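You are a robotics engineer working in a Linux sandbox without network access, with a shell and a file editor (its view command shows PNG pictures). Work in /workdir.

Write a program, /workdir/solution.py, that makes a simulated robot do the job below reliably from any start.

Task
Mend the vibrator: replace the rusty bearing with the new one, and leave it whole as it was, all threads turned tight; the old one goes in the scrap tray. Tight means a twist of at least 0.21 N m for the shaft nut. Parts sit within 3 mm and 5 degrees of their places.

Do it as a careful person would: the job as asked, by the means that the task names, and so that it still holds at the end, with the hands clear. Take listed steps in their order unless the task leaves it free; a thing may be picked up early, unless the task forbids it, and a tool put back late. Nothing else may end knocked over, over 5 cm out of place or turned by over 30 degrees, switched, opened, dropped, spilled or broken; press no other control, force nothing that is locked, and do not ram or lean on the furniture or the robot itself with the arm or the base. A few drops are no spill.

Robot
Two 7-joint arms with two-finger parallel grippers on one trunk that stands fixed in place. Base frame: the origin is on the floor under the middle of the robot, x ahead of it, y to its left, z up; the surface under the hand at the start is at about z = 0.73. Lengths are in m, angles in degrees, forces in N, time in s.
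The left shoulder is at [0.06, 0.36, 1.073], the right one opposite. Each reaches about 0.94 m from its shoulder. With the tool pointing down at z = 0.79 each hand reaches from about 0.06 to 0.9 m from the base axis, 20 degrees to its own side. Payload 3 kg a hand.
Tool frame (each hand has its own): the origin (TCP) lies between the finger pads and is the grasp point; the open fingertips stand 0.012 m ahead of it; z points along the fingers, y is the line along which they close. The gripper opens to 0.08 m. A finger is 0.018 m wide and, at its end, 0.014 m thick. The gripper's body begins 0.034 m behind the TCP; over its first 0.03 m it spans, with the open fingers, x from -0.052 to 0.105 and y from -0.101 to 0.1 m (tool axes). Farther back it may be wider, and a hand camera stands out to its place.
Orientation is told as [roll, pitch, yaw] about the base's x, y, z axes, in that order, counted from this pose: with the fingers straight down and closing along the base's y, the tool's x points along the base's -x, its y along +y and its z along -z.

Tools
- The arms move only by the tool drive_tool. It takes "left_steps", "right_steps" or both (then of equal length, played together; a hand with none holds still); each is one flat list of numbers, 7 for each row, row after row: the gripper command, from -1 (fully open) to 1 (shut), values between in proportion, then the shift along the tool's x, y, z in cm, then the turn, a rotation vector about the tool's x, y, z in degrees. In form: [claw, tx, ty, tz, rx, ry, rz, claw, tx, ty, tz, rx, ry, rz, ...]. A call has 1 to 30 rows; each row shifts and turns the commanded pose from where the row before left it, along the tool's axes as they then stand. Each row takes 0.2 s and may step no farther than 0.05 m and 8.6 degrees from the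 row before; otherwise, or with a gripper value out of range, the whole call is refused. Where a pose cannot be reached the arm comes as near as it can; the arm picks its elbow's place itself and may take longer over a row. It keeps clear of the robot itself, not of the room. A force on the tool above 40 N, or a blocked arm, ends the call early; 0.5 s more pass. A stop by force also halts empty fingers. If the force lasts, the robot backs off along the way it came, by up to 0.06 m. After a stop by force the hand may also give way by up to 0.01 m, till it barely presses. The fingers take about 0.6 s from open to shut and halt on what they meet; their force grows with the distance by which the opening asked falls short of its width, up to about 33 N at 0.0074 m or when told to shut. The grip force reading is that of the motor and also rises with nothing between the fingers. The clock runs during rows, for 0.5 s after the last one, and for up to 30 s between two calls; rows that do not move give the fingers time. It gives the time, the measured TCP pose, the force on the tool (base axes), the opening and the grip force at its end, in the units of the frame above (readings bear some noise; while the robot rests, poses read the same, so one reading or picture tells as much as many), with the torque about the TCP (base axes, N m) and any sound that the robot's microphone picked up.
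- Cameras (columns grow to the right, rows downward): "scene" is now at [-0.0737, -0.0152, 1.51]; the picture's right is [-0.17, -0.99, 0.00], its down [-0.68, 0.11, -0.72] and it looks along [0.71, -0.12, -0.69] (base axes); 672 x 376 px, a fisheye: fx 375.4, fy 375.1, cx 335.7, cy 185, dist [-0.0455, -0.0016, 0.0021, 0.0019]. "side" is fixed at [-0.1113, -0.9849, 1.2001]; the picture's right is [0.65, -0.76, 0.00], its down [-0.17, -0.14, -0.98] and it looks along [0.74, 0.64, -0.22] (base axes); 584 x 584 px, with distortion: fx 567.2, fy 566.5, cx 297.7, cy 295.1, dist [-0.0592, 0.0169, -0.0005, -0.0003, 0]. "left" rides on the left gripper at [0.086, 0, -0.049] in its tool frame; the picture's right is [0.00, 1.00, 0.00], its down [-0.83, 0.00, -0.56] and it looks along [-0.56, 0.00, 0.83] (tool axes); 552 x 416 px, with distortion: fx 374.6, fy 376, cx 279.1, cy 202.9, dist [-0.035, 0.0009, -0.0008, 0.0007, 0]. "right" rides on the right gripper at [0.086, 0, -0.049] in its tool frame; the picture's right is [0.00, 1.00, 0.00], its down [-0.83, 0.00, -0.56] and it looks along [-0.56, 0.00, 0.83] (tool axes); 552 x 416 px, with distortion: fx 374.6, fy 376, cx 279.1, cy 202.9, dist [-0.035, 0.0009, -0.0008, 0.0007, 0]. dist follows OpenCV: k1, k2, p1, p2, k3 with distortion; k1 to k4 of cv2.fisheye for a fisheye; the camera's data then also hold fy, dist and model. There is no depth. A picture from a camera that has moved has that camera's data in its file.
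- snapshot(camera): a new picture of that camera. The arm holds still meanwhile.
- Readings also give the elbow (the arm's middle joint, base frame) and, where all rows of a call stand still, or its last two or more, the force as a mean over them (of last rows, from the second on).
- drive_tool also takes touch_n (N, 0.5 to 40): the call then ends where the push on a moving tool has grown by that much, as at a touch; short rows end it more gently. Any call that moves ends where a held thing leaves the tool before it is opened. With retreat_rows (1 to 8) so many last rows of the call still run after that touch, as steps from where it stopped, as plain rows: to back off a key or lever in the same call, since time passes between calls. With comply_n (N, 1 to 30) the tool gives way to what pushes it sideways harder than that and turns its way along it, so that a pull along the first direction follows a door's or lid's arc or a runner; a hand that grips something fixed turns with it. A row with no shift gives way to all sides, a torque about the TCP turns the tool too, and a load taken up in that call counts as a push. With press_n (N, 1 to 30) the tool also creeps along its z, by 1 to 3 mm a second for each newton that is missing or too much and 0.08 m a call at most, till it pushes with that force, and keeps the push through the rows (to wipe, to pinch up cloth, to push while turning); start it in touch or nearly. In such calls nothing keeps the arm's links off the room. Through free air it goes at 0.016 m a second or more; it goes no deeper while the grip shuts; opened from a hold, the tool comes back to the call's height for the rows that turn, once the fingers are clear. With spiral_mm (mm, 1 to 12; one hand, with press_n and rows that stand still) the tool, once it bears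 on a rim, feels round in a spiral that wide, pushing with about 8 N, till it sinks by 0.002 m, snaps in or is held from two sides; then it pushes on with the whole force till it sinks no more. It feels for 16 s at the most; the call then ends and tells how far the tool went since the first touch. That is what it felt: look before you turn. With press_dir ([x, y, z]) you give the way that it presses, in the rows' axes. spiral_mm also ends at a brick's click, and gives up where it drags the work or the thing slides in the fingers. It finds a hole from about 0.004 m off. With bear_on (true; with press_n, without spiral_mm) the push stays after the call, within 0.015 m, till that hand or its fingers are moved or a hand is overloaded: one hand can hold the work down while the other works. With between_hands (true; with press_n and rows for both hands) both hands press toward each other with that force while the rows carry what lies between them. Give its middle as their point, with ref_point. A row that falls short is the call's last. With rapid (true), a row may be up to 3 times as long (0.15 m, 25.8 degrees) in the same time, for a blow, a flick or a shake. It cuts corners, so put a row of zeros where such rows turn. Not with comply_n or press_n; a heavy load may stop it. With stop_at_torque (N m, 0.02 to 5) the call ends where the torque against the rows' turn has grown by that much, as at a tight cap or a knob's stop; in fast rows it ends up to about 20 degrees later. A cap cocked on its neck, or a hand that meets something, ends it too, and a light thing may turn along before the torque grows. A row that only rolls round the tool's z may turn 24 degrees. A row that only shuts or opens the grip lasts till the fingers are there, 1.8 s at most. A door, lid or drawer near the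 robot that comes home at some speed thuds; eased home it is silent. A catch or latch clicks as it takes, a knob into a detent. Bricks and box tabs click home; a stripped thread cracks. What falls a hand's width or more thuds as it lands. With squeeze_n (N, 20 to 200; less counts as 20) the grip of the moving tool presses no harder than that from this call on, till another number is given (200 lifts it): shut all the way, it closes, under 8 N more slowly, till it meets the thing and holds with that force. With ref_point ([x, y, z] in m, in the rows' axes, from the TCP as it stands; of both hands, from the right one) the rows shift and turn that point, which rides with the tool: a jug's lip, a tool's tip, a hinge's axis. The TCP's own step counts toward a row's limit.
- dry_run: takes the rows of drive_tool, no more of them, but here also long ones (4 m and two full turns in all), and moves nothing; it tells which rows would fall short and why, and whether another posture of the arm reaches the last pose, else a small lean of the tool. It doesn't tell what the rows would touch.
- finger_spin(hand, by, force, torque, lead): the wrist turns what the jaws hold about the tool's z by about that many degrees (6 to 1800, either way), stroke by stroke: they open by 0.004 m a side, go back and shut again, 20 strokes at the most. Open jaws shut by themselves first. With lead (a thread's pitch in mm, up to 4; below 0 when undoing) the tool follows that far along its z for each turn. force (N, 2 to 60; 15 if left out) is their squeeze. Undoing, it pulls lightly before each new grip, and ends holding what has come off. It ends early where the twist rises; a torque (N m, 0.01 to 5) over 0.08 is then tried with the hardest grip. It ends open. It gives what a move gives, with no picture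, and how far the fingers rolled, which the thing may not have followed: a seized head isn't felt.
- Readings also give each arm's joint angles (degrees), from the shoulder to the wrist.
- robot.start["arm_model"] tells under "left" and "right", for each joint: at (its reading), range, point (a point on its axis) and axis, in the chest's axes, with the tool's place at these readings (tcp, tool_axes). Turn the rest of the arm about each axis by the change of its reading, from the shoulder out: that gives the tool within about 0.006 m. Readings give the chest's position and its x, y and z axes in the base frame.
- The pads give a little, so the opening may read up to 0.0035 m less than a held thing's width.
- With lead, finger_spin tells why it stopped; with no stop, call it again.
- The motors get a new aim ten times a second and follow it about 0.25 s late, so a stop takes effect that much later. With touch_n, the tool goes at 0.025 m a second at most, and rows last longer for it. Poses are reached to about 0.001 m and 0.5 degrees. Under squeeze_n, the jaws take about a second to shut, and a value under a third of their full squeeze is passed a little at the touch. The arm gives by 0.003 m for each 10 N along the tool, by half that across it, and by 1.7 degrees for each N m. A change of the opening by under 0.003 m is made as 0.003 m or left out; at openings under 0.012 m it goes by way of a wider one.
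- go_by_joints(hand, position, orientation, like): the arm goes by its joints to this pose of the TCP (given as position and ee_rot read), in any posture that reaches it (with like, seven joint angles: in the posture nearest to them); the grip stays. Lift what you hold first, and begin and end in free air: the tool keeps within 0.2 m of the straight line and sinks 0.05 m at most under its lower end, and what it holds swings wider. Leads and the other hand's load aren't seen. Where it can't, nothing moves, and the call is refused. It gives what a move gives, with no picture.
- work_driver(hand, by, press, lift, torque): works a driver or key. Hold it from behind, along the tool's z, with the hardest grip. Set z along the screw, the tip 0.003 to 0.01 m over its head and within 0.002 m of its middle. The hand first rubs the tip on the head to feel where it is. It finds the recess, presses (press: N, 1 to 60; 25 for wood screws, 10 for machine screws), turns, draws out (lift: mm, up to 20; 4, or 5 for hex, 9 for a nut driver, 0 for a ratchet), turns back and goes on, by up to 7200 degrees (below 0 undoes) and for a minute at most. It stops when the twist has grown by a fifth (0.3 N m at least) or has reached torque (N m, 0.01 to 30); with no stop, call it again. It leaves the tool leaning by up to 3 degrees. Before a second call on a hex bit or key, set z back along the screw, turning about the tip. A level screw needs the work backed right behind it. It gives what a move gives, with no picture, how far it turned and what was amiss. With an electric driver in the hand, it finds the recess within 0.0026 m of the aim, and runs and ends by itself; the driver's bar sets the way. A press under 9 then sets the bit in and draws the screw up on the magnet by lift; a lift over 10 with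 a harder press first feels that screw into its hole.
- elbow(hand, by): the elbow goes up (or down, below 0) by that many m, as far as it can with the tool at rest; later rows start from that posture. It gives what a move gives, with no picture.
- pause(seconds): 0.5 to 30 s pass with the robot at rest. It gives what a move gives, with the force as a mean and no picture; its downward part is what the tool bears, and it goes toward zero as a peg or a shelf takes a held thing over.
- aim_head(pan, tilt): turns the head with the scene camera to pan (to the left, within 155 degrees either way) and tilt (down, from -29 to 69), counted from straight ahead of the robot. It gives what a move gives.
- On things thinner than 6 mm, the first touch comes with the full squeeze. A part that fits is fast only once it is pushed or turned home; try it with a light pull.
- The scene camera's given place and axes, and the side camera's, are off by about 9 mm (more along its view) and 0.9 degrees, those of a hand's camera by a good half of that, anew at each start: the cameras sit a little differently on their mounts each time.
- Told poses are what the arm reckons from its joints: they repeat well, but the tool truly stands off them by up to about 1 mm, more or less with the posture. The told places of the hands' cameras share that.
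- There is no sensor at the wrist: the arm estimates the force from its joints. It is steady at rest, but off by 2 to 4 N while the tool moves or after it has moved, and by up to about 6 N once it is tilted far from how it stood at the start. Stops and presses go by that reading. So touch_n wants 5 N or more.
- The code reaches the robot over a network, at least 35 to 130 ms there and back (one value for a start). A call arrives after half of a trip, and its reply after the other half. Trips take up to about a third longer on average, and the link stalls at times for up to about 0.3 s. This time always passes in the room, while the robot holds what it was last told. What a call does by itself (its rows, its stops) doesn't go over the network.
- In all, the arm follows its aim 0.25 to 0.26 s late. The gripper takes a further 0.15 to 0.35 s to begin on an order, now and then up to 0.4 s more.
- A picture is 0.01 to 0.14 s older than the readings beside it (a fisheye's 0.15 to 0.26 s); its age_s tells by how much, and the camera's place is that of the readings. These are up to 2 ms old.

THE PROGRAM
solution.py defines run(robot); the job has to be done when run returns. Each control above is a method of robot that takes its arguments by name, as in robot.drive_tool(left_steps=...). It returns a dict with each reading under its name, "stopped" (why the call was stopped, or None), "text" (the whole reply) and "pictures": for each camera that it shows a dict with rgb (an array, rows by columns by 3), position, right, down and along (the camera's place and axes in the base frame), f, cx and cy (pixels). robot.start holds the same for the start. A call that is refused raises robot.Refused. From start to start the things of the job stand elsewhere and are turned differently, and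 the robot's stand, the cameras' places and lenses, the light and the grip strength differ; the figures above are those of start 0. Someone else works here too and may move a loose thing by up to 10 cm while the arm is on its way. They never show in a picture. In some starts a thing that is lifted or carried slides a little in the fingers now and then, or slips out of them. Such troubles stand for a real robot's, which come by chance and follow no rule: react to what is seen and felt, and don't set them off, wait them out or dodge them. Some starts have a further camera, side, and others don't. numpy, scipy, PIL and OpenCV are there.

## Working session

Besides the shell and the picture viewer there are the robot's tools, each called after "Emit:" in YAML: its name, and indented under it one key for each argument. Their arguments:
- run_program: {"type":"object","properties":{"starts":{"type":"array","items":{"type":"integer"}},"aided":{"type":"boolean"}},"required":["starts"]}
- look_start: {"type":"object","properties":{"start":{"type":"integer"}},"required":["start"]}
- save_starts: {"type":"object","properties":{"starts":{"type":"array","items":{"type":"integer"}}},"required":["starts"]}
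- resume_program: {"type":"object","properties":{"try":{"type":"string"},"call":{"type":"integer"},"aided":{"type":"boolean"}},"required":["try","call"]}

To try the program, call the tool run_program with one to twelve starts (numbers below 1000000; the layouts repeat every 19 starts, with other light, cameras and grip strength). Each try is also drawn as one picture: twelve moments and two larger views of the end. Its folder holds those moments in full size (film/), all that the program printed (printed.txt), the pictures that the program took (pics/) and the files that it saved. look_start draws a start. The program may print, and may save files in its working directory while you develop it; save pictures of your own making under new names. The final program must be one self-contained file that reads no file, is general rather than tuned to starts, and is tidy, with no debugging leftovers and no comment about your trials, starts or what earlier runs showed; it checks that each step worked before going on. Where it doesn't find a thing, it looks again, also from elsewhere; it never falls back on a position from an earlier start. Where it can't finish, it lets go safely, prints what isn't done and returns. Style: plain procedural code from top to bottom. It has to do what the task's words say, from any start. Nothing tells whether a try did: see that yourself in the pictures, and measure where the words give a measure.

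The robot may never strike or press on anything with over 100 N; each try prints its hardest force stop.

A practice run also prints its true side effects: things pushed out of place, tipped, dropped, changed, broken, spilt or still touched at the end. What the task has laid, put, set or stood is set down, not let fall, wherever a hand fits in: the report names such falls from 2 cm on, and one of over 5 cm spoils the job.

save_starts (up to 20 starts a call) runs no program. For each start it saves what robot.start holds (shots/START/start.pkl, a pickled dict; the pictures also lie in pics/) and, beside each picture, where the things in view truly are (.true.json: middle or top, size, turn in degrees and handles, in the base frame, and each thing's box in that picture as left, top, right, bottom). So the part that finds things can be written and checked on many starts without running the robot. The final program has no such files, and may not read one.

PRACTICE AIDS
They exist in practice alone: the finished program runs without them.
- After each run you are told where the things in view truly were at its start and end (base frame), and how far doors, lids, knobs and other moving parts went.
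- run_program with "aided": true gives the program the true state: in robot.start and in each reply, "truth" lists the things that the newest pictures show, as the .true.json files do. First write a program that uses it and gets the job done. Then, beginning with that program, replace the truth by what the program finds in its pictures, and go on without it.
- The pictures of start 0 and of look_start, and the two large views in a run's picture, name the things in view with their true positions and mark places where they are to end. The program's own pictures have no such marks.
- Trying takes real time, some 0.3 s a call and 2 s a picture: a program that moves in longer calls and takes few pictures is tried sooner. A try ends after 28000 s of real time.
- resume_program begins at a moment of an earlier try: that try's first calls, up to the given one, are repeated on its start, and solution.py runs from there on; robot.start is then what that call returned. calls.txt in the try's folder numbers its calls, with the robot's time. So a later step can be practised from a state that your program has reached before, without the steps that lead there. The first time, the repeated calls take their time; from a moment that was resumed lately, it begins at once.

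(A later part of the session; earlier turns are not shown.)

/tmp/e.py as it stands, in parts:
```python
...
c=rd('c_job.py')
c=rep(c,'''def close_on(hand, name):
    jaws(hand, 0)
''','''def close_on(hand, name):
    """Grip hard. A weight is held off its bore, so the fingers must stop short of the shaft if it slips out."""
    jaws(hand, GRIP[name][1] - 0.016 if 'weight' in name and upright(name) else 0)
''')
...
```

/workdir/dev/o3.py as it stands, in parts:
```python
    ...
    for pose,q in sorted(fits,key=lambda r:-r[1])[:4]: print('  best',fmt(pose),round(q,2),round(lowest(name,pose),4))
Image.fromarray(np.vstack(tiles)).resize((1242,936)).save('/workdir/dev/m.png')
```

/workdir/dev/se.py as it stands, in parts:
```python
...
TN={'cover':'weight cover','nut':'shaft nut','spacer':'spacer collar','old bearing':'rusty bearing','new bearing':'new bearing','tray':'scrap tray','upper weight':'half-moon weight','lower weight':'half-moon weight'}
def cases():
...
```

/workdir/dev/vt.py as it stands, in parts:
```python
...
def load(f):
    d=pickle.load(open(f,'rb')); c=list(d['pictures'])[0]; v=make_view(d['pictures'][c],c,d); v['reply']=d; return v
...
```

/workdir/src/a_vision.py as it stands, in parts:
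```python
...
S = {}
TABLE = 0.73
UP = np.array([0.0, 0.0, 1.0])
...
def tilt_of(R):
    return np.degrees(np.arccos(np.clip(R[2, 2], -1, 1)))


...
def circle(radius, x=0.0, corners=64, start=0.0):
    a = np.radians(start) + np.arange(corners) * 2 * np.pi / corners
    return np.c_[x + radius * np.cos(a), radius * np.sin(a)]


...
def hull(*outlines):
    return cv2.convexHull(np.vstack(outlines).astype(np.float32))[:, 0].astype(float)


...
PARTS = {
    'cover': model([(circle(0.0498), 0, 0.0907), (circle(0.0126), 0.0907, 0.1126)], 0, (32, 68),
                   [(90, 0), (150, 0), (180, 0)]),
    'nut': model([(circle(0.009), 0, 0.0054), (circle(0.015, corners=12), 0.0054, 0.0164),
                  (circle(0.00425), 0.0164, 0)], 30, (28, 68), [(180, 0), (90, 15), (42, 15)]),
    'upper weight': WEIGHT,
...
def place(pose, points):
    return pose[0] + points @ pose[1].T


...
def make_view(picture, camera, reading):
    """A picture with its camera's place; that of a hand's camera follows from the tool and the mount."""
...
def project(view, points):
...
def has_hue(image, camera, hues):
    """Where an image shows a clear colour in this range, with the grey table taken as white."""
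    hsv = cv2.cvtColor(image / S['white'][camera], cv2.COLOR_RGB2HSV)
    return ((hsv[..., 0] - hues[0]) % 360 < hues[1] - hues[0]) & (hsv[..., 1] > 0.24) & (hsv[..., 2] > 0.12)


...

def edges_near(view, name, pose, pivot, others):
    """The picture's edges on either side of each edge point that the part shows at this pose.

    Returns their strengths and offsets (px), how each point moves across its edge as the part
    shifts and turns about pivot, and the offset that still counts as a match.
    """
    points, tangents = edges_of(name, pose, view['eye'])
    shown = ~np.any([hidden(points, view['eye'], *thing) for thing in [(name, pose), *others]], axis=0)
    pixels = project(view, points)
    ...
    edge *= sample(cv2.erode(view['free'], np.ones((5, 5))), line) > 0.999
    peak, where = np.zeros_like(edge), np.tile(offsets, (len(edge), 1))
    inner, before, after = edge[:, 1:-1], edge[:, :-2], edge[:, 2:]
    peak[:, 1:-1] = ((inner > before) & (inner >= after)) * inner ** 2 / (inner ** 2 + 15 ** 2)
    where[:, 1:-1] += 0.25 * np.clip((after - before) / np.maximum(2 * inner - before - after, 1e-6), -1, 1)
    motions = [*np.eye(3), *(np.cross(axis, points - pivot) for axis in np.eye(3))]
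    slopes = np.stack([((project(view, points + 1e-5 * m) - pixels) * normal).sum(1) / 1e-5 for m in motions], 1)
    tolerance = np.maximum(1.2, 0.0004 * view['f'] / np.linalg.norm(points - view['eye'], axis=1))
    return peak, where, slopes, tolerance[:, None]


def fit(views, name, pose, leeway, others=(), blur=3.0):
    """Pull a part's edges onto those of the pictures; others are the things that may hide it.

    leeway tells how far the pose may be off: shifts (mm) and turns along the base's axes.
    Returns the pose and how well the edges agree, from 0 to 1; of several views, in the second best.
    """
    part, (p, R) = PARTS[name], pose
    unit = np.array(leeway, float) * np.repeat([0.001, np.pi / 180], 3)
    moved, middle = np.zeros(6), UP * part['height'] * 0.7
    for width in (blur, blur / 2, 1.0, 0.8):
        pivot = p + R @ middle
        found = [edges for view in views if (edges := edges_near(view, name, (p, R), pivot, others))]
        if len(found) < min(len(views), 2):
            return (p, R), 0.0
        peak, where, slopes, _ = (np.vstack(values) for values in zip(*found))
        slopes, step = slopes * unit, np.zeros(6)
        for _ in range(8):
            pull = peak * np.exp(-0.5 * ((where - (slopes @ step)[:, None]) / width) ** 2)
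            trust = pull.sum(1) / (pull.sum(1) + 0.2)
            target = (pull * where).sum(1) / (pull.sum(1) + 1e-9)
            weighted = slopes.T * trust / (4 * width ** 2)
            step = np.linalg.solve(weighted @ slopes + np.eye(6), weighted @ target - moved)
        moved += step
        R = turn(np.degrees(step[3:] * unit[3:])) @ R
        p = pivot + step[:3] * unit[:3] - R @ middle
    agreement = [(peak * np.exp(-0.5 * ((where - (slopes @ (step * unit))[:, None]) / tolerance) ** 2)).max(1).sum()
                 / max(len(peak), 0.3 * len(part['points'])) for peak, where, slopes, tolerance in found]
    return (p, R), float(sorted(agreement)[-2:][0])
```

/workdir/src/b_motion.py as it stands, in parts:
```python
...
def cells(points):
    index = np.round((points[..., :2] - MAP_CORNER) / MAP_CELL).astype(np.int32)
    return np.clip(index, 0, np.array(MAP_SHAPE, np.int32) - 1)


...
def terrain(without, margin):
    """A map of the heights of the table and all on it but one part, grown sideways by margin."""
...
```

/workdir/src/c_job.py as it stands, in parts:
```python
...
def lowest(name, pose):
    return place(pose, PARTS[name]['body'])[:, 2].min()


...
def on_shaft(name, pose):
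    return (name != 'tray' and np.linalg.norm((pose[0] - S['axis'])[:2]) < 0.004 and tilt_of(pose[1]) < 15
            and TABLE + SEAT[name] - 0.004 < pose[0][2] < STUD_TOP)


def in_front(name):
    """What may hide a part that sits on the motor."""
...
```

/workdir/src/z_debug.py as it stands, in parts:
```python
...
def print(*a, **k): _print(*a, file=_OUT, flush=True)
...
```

```bash
cd /workdir && cat dev/se.py; echo ------; cat dev/sp.py; echo -----; cat dev/drop3.py; ls runs | tail -30; du -sh runs; df -h . | tail -1
```

```text
import sys, pickle, glob, os, re as _re
from PIL import Image
exec(open('/workdir/src/a_vision.py').read()+open('/workdir/src/b_motion.py').read()+open('/workdir/src/c_job.py').read())
cv2.setNumThreads(1)
TN={'cover':'weight cover','nut':'shaft nut','spacer':'spacer collar','old bearing':'rusty bearing','new bearing':'new bearing','tray':'scrap tray','upper weight':'half-moon weight','lower weight':'half-moon weight'}
def cases():
    out=[]
    for d in sorted(glob.glob('/workdir/runs/0[23]*')):
        if not os.path.exists(d+'/log.pkl') or not os.path.exists(d+'/state.pkl') or '== search' not in open(d+'/trace.txt').read(): continue
        L=pickle.load(open(d+'/log.pkl','rb'))
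        if not any(e['now'].get('truth') for e in L): continue
        P=sorted((p for p in glob.glob(d+'/pics/*.png') if not os.path.basename(p).startswith('000_')),key=lambda p:int(os.path.basename(p).split('_')[0]))[-len(L):]
        if len(P)!=len(L): continue
        grp=[]
        for e,p in zip(L,P):
            e['file']=p
            if 'search' in e['who'][:2]:
                grp.append(e)
                if e['finds']: out.append((d,grp)); grp=[]
    return out
if __name__=='__main__':
    C=cases(); k,n=int(sys.argv[1]),int(sys.argv[2]); R=[]
    C.sort(key=lambda c:c[1][-1]['finds'][0][0]!='spacer')
    print(len(C),flush=True)
    for d,grp in C[k::n]:
      try:
        e=grp[-1]; name=e['finds'][0][0]; st=pickle.load(open(d+'/state.pkl','rb'))
        if len(grp)>3 or len(grp)<2 or 'leaflet' not in st: continue
        S.clear(); S.update(st); S.update(mount=dict(e['mount']),white=dict(e['white']),at=dict(e['at']),stack=list(e['stack']),axis=e['axis'],now=e['now'])
        views=[make_view(dict(g['picture'],rgb=np.array(Image.open(g['file']).convert('RGB'))),g['camera'],g['now']) for g in grp]
        p=grp[0]['picture']; centre=np.array(p['position'])+0.32*np.array(p['along'])
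        high=abs(centre[2]-TABLE)>0.012
        old=e['finds'][0][1]; new=[]
        if not high:
            centre[2]=TABLE
            starts=[g for v in views for b in [blotted(v,name)] for rest in [np.eye(3),*PARTS[name]['toppled']] for g,_ in guesses(b,name,centre,0.17,rest)]
            new=[fit(views,name,s,ANY_WAY,in_front(name),blur=6) for s in starts]
        truth=[t.get('centre',t.get('top')) for g in grp for t in g['now'].get('truth') or [] if t['name']==TN[name]]
        room=terrain(name,0); near=terrain(name,0.02)
        def row(pose,q,kind):
            core=place(pose,PARTS[name]['core']); body=place(pose,PARTS[name]['body']); mid=(body.max(0)+body.min(0))/2
            return dict(kind=kind,q=q,p=pose[0],tilt=tilt_of(pose[1]),low=lowest(name,pose),buried=np.mean(core[:,2]<room[tuple(cells(core).T)]-0.003),shaft=on_shaft(name,pose),
                        under=terrain(name,0.004)[tuple(cells(body).T)].max(),near=near[tuple(cells(mid))],err=min([np.linalg.norm((mid-t)[:2]) for t in truth],default=9))
        R.append(dict(run=os.path.basename(d),n=e['n'],name=name,high=high,centre=centre,truth=truth,files=[g['file'] for g in grp],rows=[row(*f,'old') for f in old]+[row(*f,'new') for f in new]))
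        pickle.dump(R,open(f'/workdir/dev/se{k}.pkl','wb'))
      except Exception as x: print(d,repr(x),flush=True)
    print('done')
------
import sys; sys.argv=['x']; __name__='m'
exec(open('/workdir/dev/se.py').read())
out=[]
def feats(views,name,pose):
    F=[]
    for v in views:
        shape=np.zeros(v['free'].shape,np.uint8); cv2.fillConvexPoly(shape,hull(project(v,place(pose,PARTS[name]['points']))).round().astype(np.int32),1)
        ring=(cv2.dilate(shape,np.ones((15,15)))>cv2.dilate(shape,np.ones((5,5))))&(v['free']>0); inside=(cv2.erode(shape,np.ones((3,3)))>0)&(v['free']>0)
        if ring.sum()<20 or inside.sum()<20: continue
        hue=has_hue(v['image'],v['camera'],(0,360)); val=(v['image']/S['white'][v['camera']]).max(2)
        table=~hue&(val>0.5)&(val<1.4)
        F.append([table[ring].mean(),hue[inside].mean(),(val[inside]<0.35).mean(),hue[ring].mean()])
    return np.mean(F,0) if F else np.zeros(4)
cache={}
for d,grp in cases():
    e=grp[-1]; name=e['finds'][0][0]
    if name!='spacer' or len(grp)>3: continue
    if d not in cache:
        L=pickle.load(open(d+'/log.pkl','rb'))
        cache={d:(pickle.load(open(d+'/state.pkl','rb')),[(g['n'],t['centre'],t.get('tilt')) for g in L for t in g['now'].get('truth') or [] if t['name']=='spacer collar'])}
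    st,TT=cache[d]
    S.clear(); S.update(st); S.update(mount=dict(e['mount']),white=dict(e['white']),at=dict(e['at']),stack=list(e['stack']),axis=e['axis'],now=e['now'])
    views=[make_view(dict(g['picture'],rgb=np.array(Image.open(g['file']).convert('RGB'))),g['camera'],g['now']) for g in grp]
    tr=[t for t in TT if t[0]>=grp[0]['n']][:1] or TT[-1:]
    room=terrain(name,0); far=[]
    for pose,q in sorted(e['finds'][0][1],key=lambda r:-r[1]):
        if '050' not in d: q-=40*max(TABLE-0.003-lowest(name,pose),0)
        mid=place(pose,UP*0.006); core=place(pose,PARTS[name]['core'])
        if q<0.42 or not(on_shaft(name,pose) or np.mean(core[:,2]<room[tuple(cells(core).T)]-0.003)<0.35): continue
        err=np.linalg.norm(mid-tr[0][1]); good=err<0.005
        if any(np.linalg.norm(mid-m)<0.012 and g==good for m,g in far) or (not good and err<0.02): continue
        far.append((mid,good)); out.append(dict(run=os.path.basename(d),n=e['n'],true=good,q=q,p=mid,tilt=tilt_of(pose[1]),low=lowest(name,pose),shaft=on_shaft(name,pose),f=feats(views,name,pose)))
pickle.dump(out,open('/workdir/dev/sp.pkl','wb'))
-----

import random, sys as _sys
_follow, _persist = follow, persist
_D = {'left': 0, 'p': 0.55, 'only': None, 'high': 0.5}
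def follow(hand, poses, **options):
    caller = _sys._getframe(1).f_code.co_name
    if caller == 'travel' and S['held'] and len(poses) > 8 and _D['left'] > 0 and random.random() < _D['p'] and (not _D['only'] or list(S['held'])[0] in _D['only']):
        _D['left'] -= 1
        rows = rows_along(hand, poses)[:-1]
        ks = list(range(1, len(rows) - 1)); hi = [k for k in ks if poses[k + 1][0][2] > min(p[0][2] for p in poses) + 0.05]
        k = random.choice(hi if hi and random.random() < _D['high'] else ks)
        name = list(S['held'])[0]
        rows = rows[:k] + [[claw_for(open_width(name))] + r[1:] for r in rows[k:k + 3]]
        drive(hand, rows); jaws(hand, 0)
        p = compose(poses[min(k + 1, len(poses) - 1)], S['held'][name][1])[0]
        print('DROP', name, f"r={np.linalg.norm((p - S['axis'])[:2]):.3f} h={p[2] - TABLE:.3f}", p.round(3))
        raise RuntimeError('induced')
    return _follow(hand, poses, **options)
def persist(step, name):
    _D['left'] = 2
    out = _persist(step, name); print('DONE', step.__name__, name); return out
_run0 = _run
def _run(robot):
    random.seed(int(abs(robot.start['right_position'][0]) * 1e4) + 1)
    _run0(robot)
_D['only'] = ['cover', 'old bearing', 'new bearing']
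_D.update(only=['spacer'], p=0.85, high=0.5)
043_start2019
043_start2020
043_start2021
043_start2022
043_start2023
044_start2015
045_start2014
046_start2020
047_start3012
047_start3013
047_start3014
047_start3015
047_start3016
047_start3026
047_start3027
047_start3028
047_start3029
047_start3030
047_start3031
047_start3032
048_start3016
049_start3016
050_start2015
050_start301
050_start3016
050_start302
050_start3027
050_start303
050_start304
050_start305
5.6G	runs
/dev/vda        252G  7.1G   75G   9% /
```

```bash
cd /workdir && sed -i "s#runs/0\[23\]\*#runs/0[235]*#" dev/se.py && time python dev/sp.py && python - <<'E'
import pickle, numpy as np
np.set_printoptions(precision=2,suppress=True,linewidth=200)
O=pickle.load(open('/workdir/dev/sp.pkl','rb'))
print(len(O))
for o in sorted(O,key=lambda o:(not o['true'],-o['q'])):
    if o['true'] or o['q']>0.5: print(o['run'][:14],o['n'],'T' if o['true'] else 'F',f"q {o['q']:.2f} tilt {o['tilt']:.0f} low {o['low']:.3f} sh {int(o['shaft'])}",o['f'])
E
```

```text
94
050_start2015 131 T q 0.85 tilt 1 low 0.730 sh 0 [1. 0. 0. 0.]
050_start302 304 T q 0.84 tilt 1 low 0.730 sh 0 [1.   0.   0.01 0.  ]
027_start135 138 T q 0.82 tilt 0 low 0.730 sh 0 [1.   0.   0.04 0.  ]
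023_start8 228 T q 0.82 tilt 0 low 0.728 sh 0 [1.   0.   0.09 0.  ]
024_start120 218 T q 0.81 tilt 0 low 0.730 sh 0 [1. 0. 0. 0.]
027_start134 247 T q 0.81 tilt 0 low 0.729 sh 0 [1.   0.   0.06 0.  ]
050_start3027 195 T q 0.81 tilt 1 low 0.742 sh 0 [0.41 0.17 0.08 0.55]
024_start126 240 T q 0.81 tilt 1 low 0.729 sh 0 [0.88 0.   0.04 0.  ]
050_start3027 350 T q 0.80 tilt 0 low 0.729 sh 0 [0.8 0.  0.  0. ]
037_start228 220 T q 0.80 tilt 0 low 0.730 sh 0 [1.   0.01 0.06 0.  ]
050_start3016 141 T q 0.80 tilt 1 low 0.730 sh 0 [1.   0.   0.05 0.  ]
022_start8 161 T q 0.80 tilt 0 low 0.728 sh 0 [0.83 0.   0.07 0.16]
024_start119 233 T q 0.79 tilt 0 low 0.729 sh 0 [1.   0.   0.07 0.  ]
037_start235 236 T q 0.79 tilt 1 low 0.730 sh 0 [1. 0. 0. 0.]
050_start3027 338 T q 0.79 tilt 26 low 0.730 sh 0 [0.64 0.01 0.16 0.  ]
050_start3027 368 T q 0.79 tilt 1 low 0.729 sh 0 [1.   0.   0.02 0.  ]
022_start14 268 T q 0.78 tilt 0 low 0.730 sh 0 [0.9 0.  0.  0.1]
022_start12 306 T q 0.77 tilt 0 low 0.729 sh 0 [0.99 0.   0.04 0.  ]
050_start301 138 T q 0.77 tilt 1 low 0.730 sh 0 [0.89 0.   0.04 0.  ]
050_start303 236 T q 0.76 tilt 0 low 0.730 sh 0 [0.93 0.   0.   0.  ]
050_start3027 214 T q 0.75 tilt 1 low 0.730 sh 0 [1.   0.   0.01 0.  ]
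037_start230 223 T q 0.74 tilt 0 low 0.730 sh 0 [1.   0.   0.02 0.  ]
050_start2015 303 T q 0.73 tilt 1 low 0.730 sh 0 [1. 0. 0. 0.]
023_start8 212 T q 0.68 tilt 1 low 0.729 sh 0 [1.   0.   0.03 0.  ]
036_start223 202 T q 0.64 tilt 1 low 0.730 sh 0 [1.   0.   0.01 0.  ]
050_start302 334 F q 0.84 tilt 1 low 0.730 sh 0 [0.9  0.04 0.1  0.02]
050_start2015 242 F q 0.75 tilt 1 low 0.730 sh 0 [1. 0. 0. 0.]
050_start303 356 F q 0.74 tilt 0 low 0.729 sh 0 [1.   0.   0.02 0.  ]
050_start303 255 F q 0.72 tilt 1 low 0.729 sh 0 [1.   0.   0.06 0.  ]
050_start3016 262 F q 0.72 tilt 37 low 0.733 sh 0 [0.72 0.   0.   0.  ]
050_start304 165 F q 0.67 tilt 29 low 0.737 sh 0 [0.52 0.19 0.12 0.47]
050_start304 293 F q 0.67 tilt 136 low 0.731 sh 0 [0.41 0.15 0.2  0.52]
050_start301 257 F q 0.67 tilt 39 low 0.727 sh 0 [0.58 0.   0.   0.04]
050_start304 269 F q 0.66 tilt 34 low 0.735 sh 0 [0.45 0.14 0.17 0.5 ]
050_start3016 262 F q 0.65 tilt 37 low 0.734 sh 0 [0.57 0.   0.   0.  ]
050_start304 243 F q 0.65 tilt 31 low 0.731 sh 0 [0.39 0.16 0.14 0.59]
050_start303 236 F q 0.65 tilt 39 low 0.736 sh 0 [0.5  0.24 0.1  0.5 ]
050_start304 179 F q 0.65 tilt 19 low 0.737 sh 0 [0.38 0.16 0.2  0.59]
050_start304 331 F q 0.64 tilt 59 low 0.739 sh 0 [0.94 0.   0.   0.  ]
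050_start304 317 F q 0.64 tilt 102 low 0.733 sh 0 [0.99 0.   0.   0.  ]
050_start304 281 F q 0.64 tilt 36 low 0.732 sh 0 [0.42 0.14 0.17 0.56]
050_start304 257 F q 0.64 tilt 30 low 0.737 sh 0 [0.49 0.17 0.14 0.49]
050_start304 217 F q 0.64 tilt 33 low 0.737 sh 0 [0.54 0.19 0.17 0.42]
050_start304 200 F q 0.63 tilt 35 low 0.736 sh 0 [0.51 0.16 0.14 0.49]
050_start304 317 F q 0.63 tilt 102 low 0.734 sh 0 [0.98 0.   0.   0.  ]
050_start304 179 F q 0.62 tilt 23 low 0.727 sh 0 [0.48 0.34 0.16 0.41]
050_start303 255 F q 0.62 tilt 44 low 0.734 sh 0 [0.5  0.22 0.11 0.48]
050_start304 317 F q 0.60 tilt 102 low 0.744 sh 0 [1. 0. 0. 0.]
050_start304 351 F q 0.59 tilt 102 low 0.728 sh 0 [0.93 0.   0.11 0.  ]
050_start302 322 F q 0.59 tilt 22 low 0.834 sh 0 [0.45 0.08 0.03 0.49]
050_start3016 250 F q 0.58 tilt 22 low 0.833 sh 0 [0.49 0.08 0.05 0.46]
050_start304 351 F q 0.57 tilt 23 low 0.737 sh 0 [0.43 0.21 0.11 0.54]
050_start304 200 F q 0.56 tilt 102 low 0.730 sh 0 [0.95 0.   0.1  0.  ]
050_start301 245 F q 0.55 tilt 22 low 0.833 sh 0 [0.49 0.1  0.02 0.45]
050_start303 438 F q 0.55 tilt 47 low 0.729 sh 0 [0.69 0.   0.   0.  ]
050_start3027 142 F q 0.55 tilt 25 low 0.737 sh 0 [0.56 0.22 0.09 0.44]
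050_start304 165 F q 0.54 tilt 102 low 0.730 sh 0 [0.95 0.   0.09 0.  ]
036_start223 202 F q 0.54 tilt 30 low 0.737 sh 0 [0.54 0.24 0.06 0.45]
050_start2015 259 F q 0.53 tilt 22 low 0.833 sh 0 [0.43 0.09 0.02 0.48]
050_start302 270 F q 0.53 tilt 16 low 0.832 sh 0 [0.49 0.04 0.1  0.48]
050_start304 133 F q 0.53 tilt 14 low 0.831 sh 1 [0.34 0.26 0.08 0.63]
050_start301 257 F q 0.53 tilt 40 low 0.732 sh 0 [0.76 0.   0.   0.02]
050_start303 372 F q 0.52 tilt 13 low 0.834 sh 1 [0.48 0.08 0.03 0.48]
031_start188 335 F q 0.52 tilt 16 low 0.832 sh 0 [0.5  0.08 0.09 0.47]
050_start2015 271 F q 0.52 tilt 38 low 0.729 sh 0 [0.78 0.   0.   0.  ]
050_start3027 326 F q 0.52 tilt 17 low 0.832 sh 0 [0.5  0.07 0.02 0.48]
050_start2015 297 F q 0.52 tilt 54 low 0.722 sh 0 [0.86 0.   0.   0.  ]
050_start2015 271 F q 0.51 tilt 42 low 0.725 sh 0 [0.64 0.01 0.   0.03]
050_start3016 262 F q 0.51 tilt 39 low 0.724 sh 0 [0.62 0.   0.   0.  ]
050_start304 217 F q 0.51 tilt 6 low 0.733 sh 0 [0.97 1.   0.06 0.  ]
031_start188 408 F q 0.51 tilt 16 low 0.831 sh 0 [0.48 0.06 0.08 0.5 ]
031_start188 436 F q 0.51 tilt 10 low 0.832 sh 1 [0.49 0.05 0.06 0.49]
050_start302 292 F q 0.51 tilt 121 low 0.730 sh 0 [0.71 0.   0.   0.  ]
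050_start304 311 F q 0.50 tilt 48 low 0.735 sh 0 [0.37 0.09 0.24 0.6 ]
real	0m7.915s
user	0m7.791s
sys	0m0.238s
```

```bash
cd /workdir && cat > dev/spv.py <<'E'
import sys; ARG=sys.argv[1:]; sys.argv=['x']; __name__='m'
exec(open('/workdir/dev/se.py').read())
O=pickle.load(open('/workdir/dev/sp.pkl','rb'))
want=[(a.split(':')[0],int(a.split(':')[1])) for a in ARG]
rows=[]
for d,grp in cases():
    e=grp[-1]
    if (os.path.basename(d),e['n']) not in want: continue
    st=pickle.load(open(d+'/state.pkl','rb'))
    S.clear(); S.update(st); S.update(mount=dict(e['mount']),white=dict(e['white']),at=dict(e['at']),stack=list(e['stack']),axis=e['axis'],now=e['now'])
    views=[make_view(dict(g['picture'],rgb=np.array(Image.open(g['file']).convert('RGB'))),g['camera'],g['now']) for g in grp]
    pose,q=max(e['finds'][0][1],key=lambda r:r[1])
    ims=[]
    for v in views:
        im=v['rgb'].copy(); c=project(v,place(pose,UP*0.006)).round().astype(int)
        cv2.circle(im,tuple(c.tolist()),34,(255,0,255),1); cv2.putText(im,f"{os.path.basename(d)} {e['n']} q{q:.2f}",(5,20),0,0.6,(255,0,0),2); ims.append(im)
    while len(ims)<3: ims.append(np.zeros_like(ims[0]))
    rows.append(np.hstack(ims))
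Image.fromarray(np.vstack(rows)).save('/workdir/dev/m.png')
E
python dev/spv.py 050_start3016:262 050_start301:257 050_start304:317 050_start303:438
```

```text
(no output)
```

View /workdir/dev/m.png

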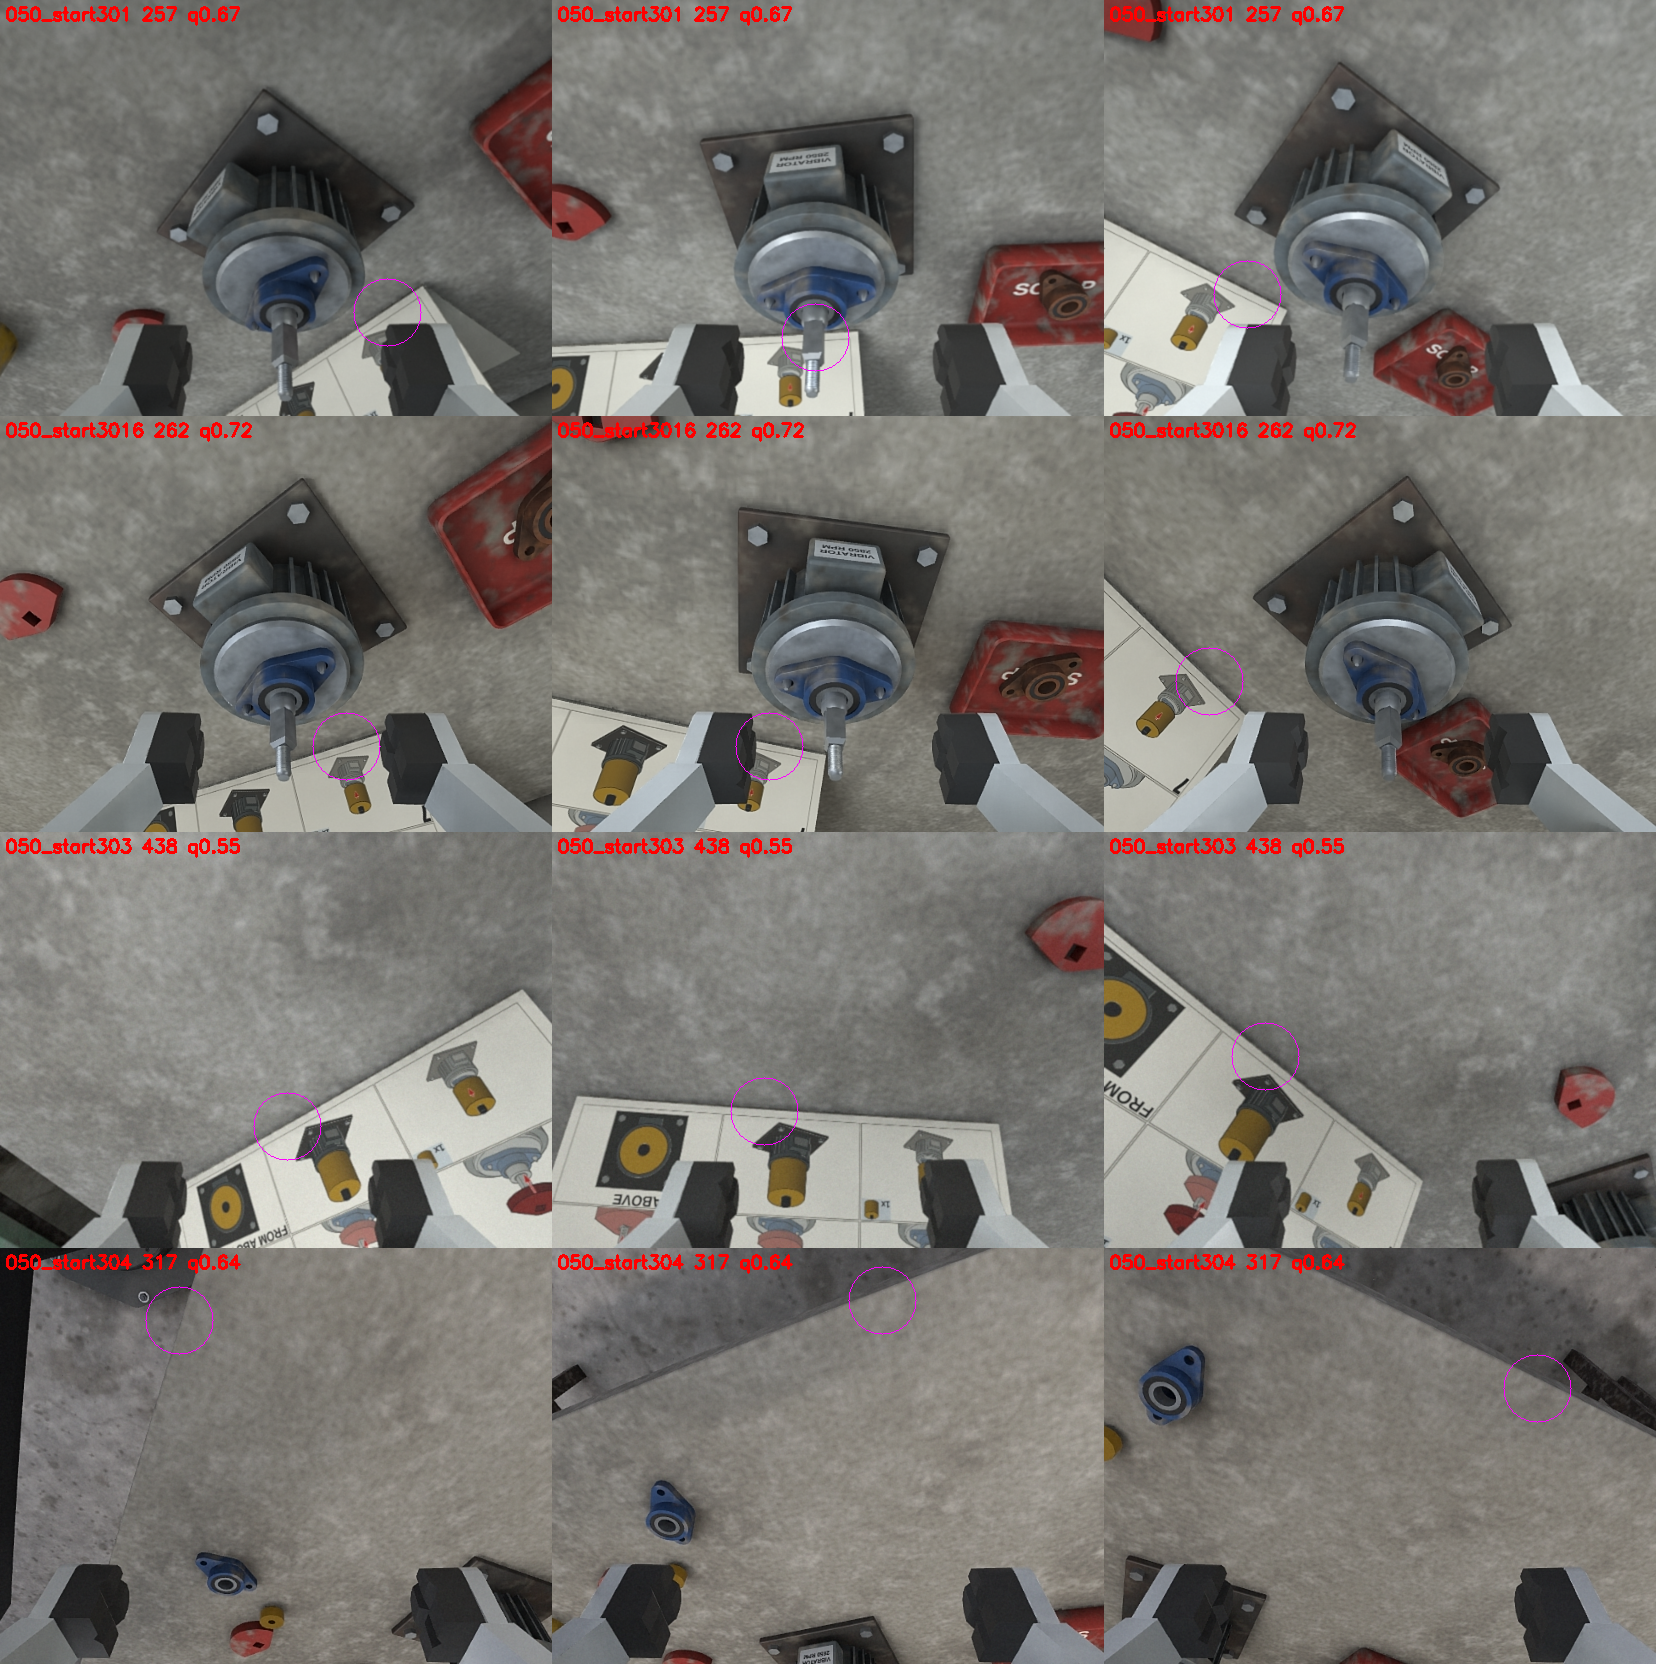

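```bash
cd /workdir && cat > dev/sq.py <<'E'
import sys; sys.argv=['x']; __name__='m'
exec(open('/workdir/dev/se.py').read())
src=open('/workdir/src/a_vision.py').read()
a=src.index('def edges_near'); b=src.index('def fit(views')
exec(src[a:b].replace('def edges_near','def edges2').replace('return peak, where, slopes, tolerance[:, None]','return peak, where, normal, tolerance[:, None]'))
out=[]
def feats(views,name,pose):
    F=[]
    for v in views:
        e=edges2(v,name,pose,pose[0],in_front(name))
        if e is None: continue
        peak,where,normal,tol=e
        a=(peak*np.exp(-0.5*(where/tol)**2)).max(1); share=min(1,len(a)/(0.3*len(PARTS[name]['points'])))
        ang=np.radians(np.arange(0,180,22.5)); w=(normal@np.array([np.cos(ang),np.sin(ang)]))**4
        iso=(a@w/(w.sum(0)+1e-6))
        shape=np.zeros(v['free'].shape,np.uint8); cv2.fillConvexPoly(shape,hull(project(v,place(pose,PARTS[name]['points']))).round().astype(np.int32),1)
        ring=(cv2.dilate(shape,np.ones((15,15)))>cv2.dilate(shape,np.ones((5,5))))&(v['free']>0)
        hue=has_hue(v['image'],v['camera'],(0,360))
        F.append([a.mean()*share,iso.min()*share,hue[ring].mean() if ring.any() else 0])
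    return np.array(F)
cache={}
for d,grp in cases():
    e=grp[-1]; name=e['finds'][0][0]
    if len(grp)>3 or len(grp)<2: continue
    if d not in cache:
        L=pickle.load(open(d+'/log.pkl','rb'))
        cache={d:(pickle.load(open(d+'/state.pkl','rb')),L)}
    st,L=cache[d]
    if 'leaflet' not in st: continue
    S.clear(); S.update(st); S.update(mount=dict(e['mount']),white=dict(e['white']),at=dict(e['at']),stack=list(e['stack']),axis=e['axis'],now=e['now'])
    if name!='spacer': continue
    views=[make_view(dict(g['picture'],rgb=np.array(Image.open(g['file']).convert('RGB'))),g['camera'],g['now']) for g in grp]
    tr=[t['centre'] for g in grp for t in g['now'].get('truth') or [] if t['name']==TN[name]]
    room=terrain(name,0); far=[]
    for pose,q in sorted(e['finds'][0][1],key=lambda r:-r[1]):
        if '050' not in d: q-=40*max(TABLE-0.003-lowest(name,pose),0)
        mid=place(pose,UP*0.006); core=place(pose,PARTS[name]['core'])
        if q<0.42 or not(on_shaft(name,pose) or np.mean(core[:,2]<room[tuple(cells(core).T)]-0.003)<0.35): continue
        err=min([np.linalg.norm(mid-t) for t in tr],default=9); good=err<0.005
        if any(np.linalg.norm(mid-m)<0.012 and g==good for m,g in far) or (not good and err<0.02): continue
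        far.append((mid,good)); out.append(dict(run=os.path.basename(d),n=e['n'],true=good,known=bool(tr),q=q,p=mid,tilt=tilt_of(pose[1]),low=lowest(name,pose),shaft=on_shaft(name,pose),f=feats(views,name,pose)))
pickle.dump(out,open('/workdir/dev/sq.pkl','wb'))
np.set_printoptions(precision=2,suppress=True,linewidth=200)
for o in sorted(out,key=lambda o:(not o['true'],-o['q'])):
    if o['true'] or o['q']>0.5: print(o['run'][4:14],o['n'],'T' if o['true'] else 'F' if o['known'] else '?',f"q {o['q']:.2f} tilt {o['tilt']:.0f} low {o['low']:.3f} sh {int(o['shaft'])}",*(o['f'].T if len(o['f']) else []))
E
python dev/sq.py
```

```text
start2015 131 T q 0.85 tilt 1 low 0.730 sh 0 [0.85 0.77 0.83] [0.79 0.74 0.81] [0. 0. 0.]
start302 304 T q 0.84 tilt 1 low 0.730 sh 0 [0.75 0.85 0.84] [0.7  0.78 0.8 ] [0. 0. 0.]
start135 138 T q 0.82 tilt 0 low 0.730 sh 0 [0.84 0.82 0.77] [0.8  0.77 0.74] [0. 0. 0.]
start8 228 T q 0.82 tilt 0 low 0.728 sh 0 [0.74 0.82 0.81] [0.72 0.79 0.78] [0. 0. 0.]
start120 218 T q 0.81 tilt 0 low 0.730 sh 0 [0.77 0.81 0.82] [0.75 0.78 0.81] [0. 0. 0.]
start134 247 T q 0.81 tilt 0 low 0.729 sh 0 [0.81 0.8  0.75] [0.8  0.77 0.74] [0. 0. 0.]
start3027 195 T q 0.81 tilt 1 low 0.742 sh 0 [0.78 0.81 0.81] [0.76 0.78 0.77] [0.53 0.71 0.42]
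start126 240 T q 0.81 tilt 1 low 0.729 sh 0 [0.82 0.8  0.79] [0.79 0.78 0.77] [0. 0. 0.]
start3027 350 T q 0.80 tilt 0 low 0.729 sh 0 [0.81 0.78 0.76] [0.78 0.73 0.74] [0. 0. 0.]
start228 220 T q 0.80 tilt 0 low 0.730 sh 0 [0.77 0.79 0.87] [0.71 0.74 0.84] [0. 0. 0.]
start3016 141 T q 0.80 tilt 1 low 0.730 sh 0 [0.8  0.77 0.79] [0.77 0.75 0.77] [0. 0. 0.]
start119 233 T q 0.79 tilt 0 low 0.729 sh 0 [0.77 0.74 0.82] [0.74 0.7  0.79] [0. 0. 0.]
start235 236 T q 0.79 tilt 1 low 0.730 sh 0 [0.8  0.75 0.8 ] [0.77 0.74 0.75] [0. 0. 0.]
start3027 338 T q 0.79 tilt 26 low 0.730 sh 0 [0.72 0.78 0.79] [0.68 0.71 0.71] [0. 0. 0.]
start3027 368 T q 0.79 tilt 1 low 0.729 sh 0 [0.71 0.8  0.77] [0.63 0.79 0.76] [0. 0. 0.]
start14 268 T q 0.78 tilt 0 low 0.730 sh 0 [0.78 0.77 0.78] [0.75 0.75 0.75] [0.1  0.16 0.05]
start12 306 T q 0.77 tilt 0 low 0.729 sh 0 [0.75 0.77 0.77] [0.72 0.75 0.74] [0.   0.   0.01]
start301 138 T q 0.77 tilt 1 low 0.730 sh 0 [0.78 0.78 0.75] [0.74 0.74 0.71] [0. 0. 0.]
start303 236 T q 0.76 tilt 0 low 0.730 sh 0 [0.75 0.75 0.78] [0.66 0.68 0.75] [0. 0. 0.]
start3027 214 T q 0.75 tilt 1 low 0.730 sh 0 [0.71 0.75 0.75] [0.69 0.75 0.69] [0. 0. 0.]
start230 223 T q 0.74 tilt 0 low 0.730 sh 0 [0.72 0.71 0.75] [0.68 0.69 0.7 ] [0. 0. 0.]
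start2015 303 T q 0.73 tilt 1 low 0.730 sh 0 [0.69 0.7  0.73] [0.63 0.55 0.68] [0. 0. 0.]
start8 212 T q 0.68 tilt 1 low 0.729 sh 0 [0.61 0.67 0.79] [0.52 0.64 0.78] [0. 0. 0.]
start223 202 T q 0.64 tilt 1 low 0.730 sh 0 [0.66 0.63 0.62] [0.59 0.59 0.59] [0. 0. 0.]
start302 334 ? q 0.84 tilt 1 low 0.730 sh 0 [0.83 0.21 0.84] [0.79 0.07 0.81] [0.   0.05 0.  ]
start8 161 ? q 0.80 tilt 0 low 0.728 sh 0 [0.82 0.79 0.72] [0.76 0.76 0.7 ] [0.21 0.12 0.15]
start2015 242 ? q 0.75 tilt 1 low 0.730 sh 0 [0.74 0.71 0.79] [0.7  0.69 0.77] [0. 0. 0.]
start303 356 ? q 0.74 tilt 0 low 0.729 sh 0 [0.73 0.7  0.81] [0.69 0.67 0.78] [0. 0. 0.]
start303 255 ? q 0.72 tilt 1 low 0.729 sh 0 [0.71 0.72 0.73] [0.64 0.65 0.7 ] [0. 0. 0.]
start3016 262 F q 0.72 tilt 37 low 0.733 sh 0 [0.73 0.71 0.54] [0.03 0.57 0.04] [0. 0. 0.]
start304 165 ? q 0.67 tilt 29 low 0.737 sh 0 [0.66 0.68 0.59] [0.59 0.59 0.53] [0.44 0.51 0.48]
start304 293 ? q 0.67 tilt 136 low 0.731 sh 0 [0.67 0.68 0.61] [0.54 0.53 0.53] [0.51 0.51 0.55]
start301 257 F q 0.67 tilt 39 low 0.727 sh 0 [0.69 0.18 0.67] [0.05 0.12 0.01] [0.   0.13 0.  ]
start304 269 ? q 0.66 tilt 34 low 0.735 sh 0 [0.63 0.64 0.66] [0.54 0.58 0.54] [0.53 0.49 0.49]
start3016 262 F q 0.65 tilt 37 low 0.734 sh 0 [0.6  0.63 0.64] [0.02 0.05 0.11] [0. 0. 0.]
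start304 243 ? q 0.65 tilt 31 low 0.731 sh 0 [0.64 0.64 0.6 ] [0.59 0.59 0.55] [0.62 0.62 0.53]
start303 236 F q 0.65 tilt 39 low 0.736 sh 0 [0.55 0.67 0.64] [0.5  0.62 0.6 ] [0.56 0.55 0.4 ]
start304 179 ? q 0.65 tilt 19 low 0.737 sh 0 [0.62 0.66 0.64] [0.55 0.61 0.54] [0.55 0.57 0.65]
start304 331 F q 0.64 tilt 59 low 0.739 sh 0 [0.7  0.67 0.16] [0.03 0.02 0.11] [0. 0. 0.]
start304 317 ? q 0.64 tilt 102 low 0.733 sh 0 [0.11 0.66 0.65] [0.06 0.03 0.13] [0. 0. 0.]
start304 281 ? q 0.64 tilt 36 low 0.732 sh 0 [0.65 0.63 0.59] [0.54 0.53 0.53] [0.58 0.61 0.51]
start304 257 ? q 0.64 tilt 30 low 0.737 sh 0 [0.62 0.62 0.63] [0.56 0.52 0.55] [0.46 0.53 0.49]
start304 217 ? q 0.64 tilt 33 low 0.737 sh 0 [0.62 0.61 0.61] [0.57 0.54 0.54] [0.43 0.42 0.42]
start304 200 ? q 0.63 tilt 35 low 0.736 sh 0 [0.61 0.65 0.56] [0.57 0.53 0.5 ] [0.43 0.49 0.56]
start304 317 ? q 0.63 tilt 102 low 0.734 sh 0 [0.11 0.67 0.63] [0.03 0.02 0.07] [0. 0. 0.]
start304 179 ? q 0.62 tilt 23 low 0.727 sh 0 [0.42 0.61 0.64] [0.32 0.54 0.64] [0.35 0.48 0.41]
start303 255 ? q 0.62 tilt 44 low 0.734 sh 0 [0.61 0.65 0.57] [0.58 0.59 0.53] [0.48 0.47 0.48]
start304 317 ? q 0.60 tilt 102 low 0.744 sh 0 [0.16 0.61 0.62] [0.11 0.06 0.03] [0. 0. 0.]
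start304 351 ? q 0.59 tilt 102 low 0.728 sh 0 [0.6  0.64 0.2 ] [0.02 0.04 0.08] [0. 0. 0.]
start302 322 ? q 0.59 tilt 22 low 0.834 sh 0 [0.51 0.57 0.6 ] [0.4  0.52 0.54] [0.42 0.51 0.53]
start3016 250 F q 0.58 tilt 22 low 0.833 sh 0 [0.59 0.6  0.38] [0.48 0.51 0.32] [0.52 0.47 0.38]
start304 351 ? q 0.57 tilt 23 low 0.737 sh 0 [0.58 0.56 0.6 ] [0.56 0.44 0.44] [0.54 0.49 0.6 ]
start304 200 ? q 0.56 tilt 102 low 0.730 sh 0 [0.54 0.5  0.2 ] [0.05 0.03 0.06] [0. 0. 0.]
start301 245 F q 0.55 tilt 22 low 0.833 sh 0 [0.54 0.61 0.42] [0.51 0.53 0.33] [0.53 0.49 0.32]
start303 438 F q 0.55 tilt 47 low 0.729 sh 0 [0.7  0.45 0.54] [0.03 0.04 0.03] [0. 0. 0.]
start3027 142 F q 0.55 tilt 25 low 0.737 sh 0 [0.5  0.54 0.61] [0.46 0.46 0.55] [0.58 0.44 0.29]
start304 165 ? q 0.54 tilt 102 low 0.730 sh 0 [0.57 0.51 0.19] [0.07 0.04 0.05] [0. 0. 0.]
start223 202 F q 0.54 tilt 30 low 0.737 sh 0 [0.54 0.52 0.47] [0.48 0.47 0.41] [0.49 0.48 0.39]
start2015 259 F q 0.53 tilt 22 low 0.833 sh 0 [0.54 0.52 0.47] [0.49 0.46 0.36] [0.48 0.58 0.39]
start302 270 F q 0.53 tilt 16 low 0.832 sh 0 [0.54 0.54 0.6 ] [0.49 0.45 0.56] [0.48 0.48 0.49]
start304 133 F q 0.53 tilt 14 low 0.831 sh 1 [0.48 0.53 0.55] [0.39 0.4  0.51] [0.66 0.61 0.62]
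start301 257 F q 0.53 tilt 40 low 0.732 sh 0 [0.61 0.51 0.46] [0.01 0.36 0.03] [0.   0.05 0.  ]
start303 372 F q 0.52 tilt 13 low 0.834 sh 1 [0.43 0.57 0.53] [0.34 0.51 0.51] [0.43 0.46 0.55]
start188 335 F q 0.52 tilt 16 low 0.832 sh 0 [0.53 0.52 0.36] [0.48 0.45 0.29] [0.52 0.45 0.45]
start2015 271 F q 0.52 tilt 38 low 0.729 sh 0 [0.48 0.69 0.53] [0.05 0.67 0.04] [0.01 0.   0.  ]
start3027 326 F q 0.52 tilt 17 low 0.832 sh 0 [0.54 0.52 0.4 ] [0.52 0.47 0.31] [0.52 0.51 0.42]
start2015 297 F q 0.52 tilt 54 low 0.722 sh 0 [0.68 0.46 0.77] [0.02 0.05 0.03] [0. 0. 0.]
start2015 271 F q 0.51 tilt 42 low 0.725 sh 0 [0.57 0.41 0.58] [0.01 0.09 0.1 ] [0.  0.1 0. ]
start3016 262 F q 0.51 tilt 39 low 0.724 sh 0 [0.65 0.61 0.44] [0.04 0.06 0.03] [0. 0. 0.]
start304 217 ? q 0.51 tilt 6 low 0.733 sh 0 [0.49 0.52 0.49] [0.44 0.46 0.42] [0. 0. 0.]
start188 408 F q 0.51 tilt 16 low 0.831 sh 0 [0.51 0.44 0.57] [0.46 0.31 0.49] [0.53 0.49 0.48]
start188 436 F q 0.51 tilt 10 low 0.832 sh 1 [0.48 0.54 0.47] [0.39 0.51 0.39] [0.45 0.5  0.52]
start302 292 F q 0.51 tilt 121 low 0.730 sh 0 [0.5  0.67] [0.01 0.42] [0. 0.]
start304 311 ? q 0.50 tilt 48 low 0.735 sh 0 [0.59 0.48 0.42] [0.5  0.39 0.35] [0.55 0.6  0.66]
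```

```bash
cd /workdir && cat dev/off.py; echo ----; cat dev/o3.py; echo ---; cat dev/ed.py; grep -h "find spacer" runs/050_*/trace.txt | awk '{for(i=1;i<=NF;i++) if($i=="q"){print $5, $(i+1); break}}' | awk '$1>830' | sort -k2 -n | tr '\n' ';'
```

```text
import json, glob, os, pickle, sys
from PIL import Image
exec(open('/workdir/src/a_vision.py').read()+open('/workdir/src/b_motion.py').read()+open('/workdir/src/c_job.py').read())
np.set_printoptions(precision=3, suppress=True, linewidth=200)
def picture(d, n):
    f = glob.glob(f'/workdir/runs/{d}/pics/{n:03d}_*.png')[0] if n else None
    p = json.load(open(f[:-3]+'json')); p['rgb'] = np.array(Image.open(f).convert('RGB'))
    return p, f.split('_')[-1][:-4]
a = np.arctan2(0.5621, 0.8271)
NOM = (np.array([0.086, 0, -0.049]), np.array([[0, 1, 0], [-np.cos(a), 0, -np.sin(a)], [-np.sin(a), 0, np.cos(a)]]).T)
def view_of(d, n, opening=0.08):
    p, cam = picture(d, n); reading = {}
    if cam != 'scene':
        u, _, v = np.linalg.svd(np.array([p['right'], p['down'], p['along']]).T)
        pos, R = compose((np.array(p['position']), u @ v), inverse(NOM))
        e = Rotation.from_matrix(R @ tool_axes(0, 0).T).as_euler('xyz', degrees=True)
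        reading = {cam + '_position': pos, cam + '_ee_rot': e, cam + '_opening': opening}
    return make_view(p, cam, reading)
def setup(d, hand, axis):
    S.clear(); S.update({'now': {'chest position': [0, 0, 1.073]}, 'claw': {'left': -1, 'right': -1}, 'hand': hand, 'mount': {}, 'white': {}, 'leaflet': np.zeros(MAP_SHAPE, np.float32),
              'motor yaws': [180], 'at': {}, 'home': {}, 'held': {}, 'heard': [], 'stack': [], 'axis': np.array(axis)})
    ns = [int(os.path.basename(f)[:3]) for f in sorted(glob.glob(f'/workdir/runs/{d}/pics/*_{hand}.png'))][1:7]
    views = [view_of(d, n) for n in ns]
    v = views[0]; centre = v['eye'] + v['axes'][:, 2] * (TABLE - v['eye'][2]) / v['axes'][2, 2]
    print('mount misfit', fit_mount(hand, views, centre))
    S['white'][hand] = np.median(np.vstack([v['image'][v['free'] > 0][::20] for v in views]), axis=0)
    sc = view_of(d, [int(os.path.basename(f)[:3]) for f in sorted(glob.glob(f'/workdir/runs/{d}/pics/*_scene.png'))][1])
    image, seen = from_above(sc, (0.45, -0.35), MAP_CELL, (100, 140), TABLE); S['white']['scene'] = np.median(image[seen], axis=0)
    map_table(sc)
def aim_of(views):
    v = views[1]; return v['eye'] + v['axes'][:, 2] * (TABLE - v['eye'][2]) / v['axes'][2, 2]
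def fmt(pose): return f"{(pose[0] * 1000).round(1).tolist()} lean {leaning(pose[1]):.0f} tilt {tilt_of(pose[1]):.1f}"
----
exec(open('/workdir/dev/off.py').read())
import time
d='047_start3027'; setup(d,'right',[0.68,-0.1,0.81]); name='spacer'
S['stack']=['new bearing']
S['at']={'upper weight':(np.array([0.529+.011,-0.262,TABLE]),level(180)),'lower weight':(np.array([0.421,-0.2607,TABLE]),level(171)),'cover':(np.array([0.499,-0.459,TABLE]),np.eye(3)),'nut':(np.array([0.425,-0.081,TABLE]),np.eye(3))}
tiles=[]
for ns in ([414,416,418],[433,435,437],[453,455,457]):
    views=[view_of(d,n,0.051) for n in ns]; centre=aim_of(views); t=time.process_time()
    B=[blotted(v,name) for v in views]; tiles.append(np.hstack([(b['image']*(0.4+0.6*b['free'][...,None])).astype(np.uint8) for b in B]))
    starts=[g for view in B for rest in [np.eye(3),*PARTS[name]['toppled']] for g,s in guesses(view,name,centre,0.17,rest)]
    fits=[fit(views,name,g,ANY_WAY,[],blur=6) for g in starts]
    print(ns, round(time.process_time()-t))
    for pose,q in sorted(fits,key=lambda r:-r[1])[:4]: print('  best',fmt(pose),round(q,2),round(lowest(name,pose),4))
Image.fromarray(np.vstack(tiles)).resize((1242,936)).save('/workdir/dev/m.png')
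---
def rd(f): return open('/workdir/src/'+f).read()
def wr(f,s): open('/workdir/src/'+f,'w').write(s)
def between(s,a_,b_,new):
    i=s.index(a_); j=s.index(b_,i); return s[:i]+new+s[j:]
def rep(s,a,b):
    assert s.count(a)==1,(s.count(a),a); return s.replace(a,b)
835.2] 0.47;835.8] 0.52;834.4] 0.53;835.3] 0.53;838.6] 0.53;834.0] 0.54;838.3] 0.55;830.7] 0.58;837.8] 0.58;830.4] 0.59;831.0] 0.59;838.8] 0.59;830.2] 0.65;837.3] 0.81;837.3] 0.84;837.1] 0.89;837.2] 0.89;837.6] 0.91;837.7] 0.91;837.2] 0.93;837.0] 0.94;837.3] 0.94;837.2] 0.95;
```

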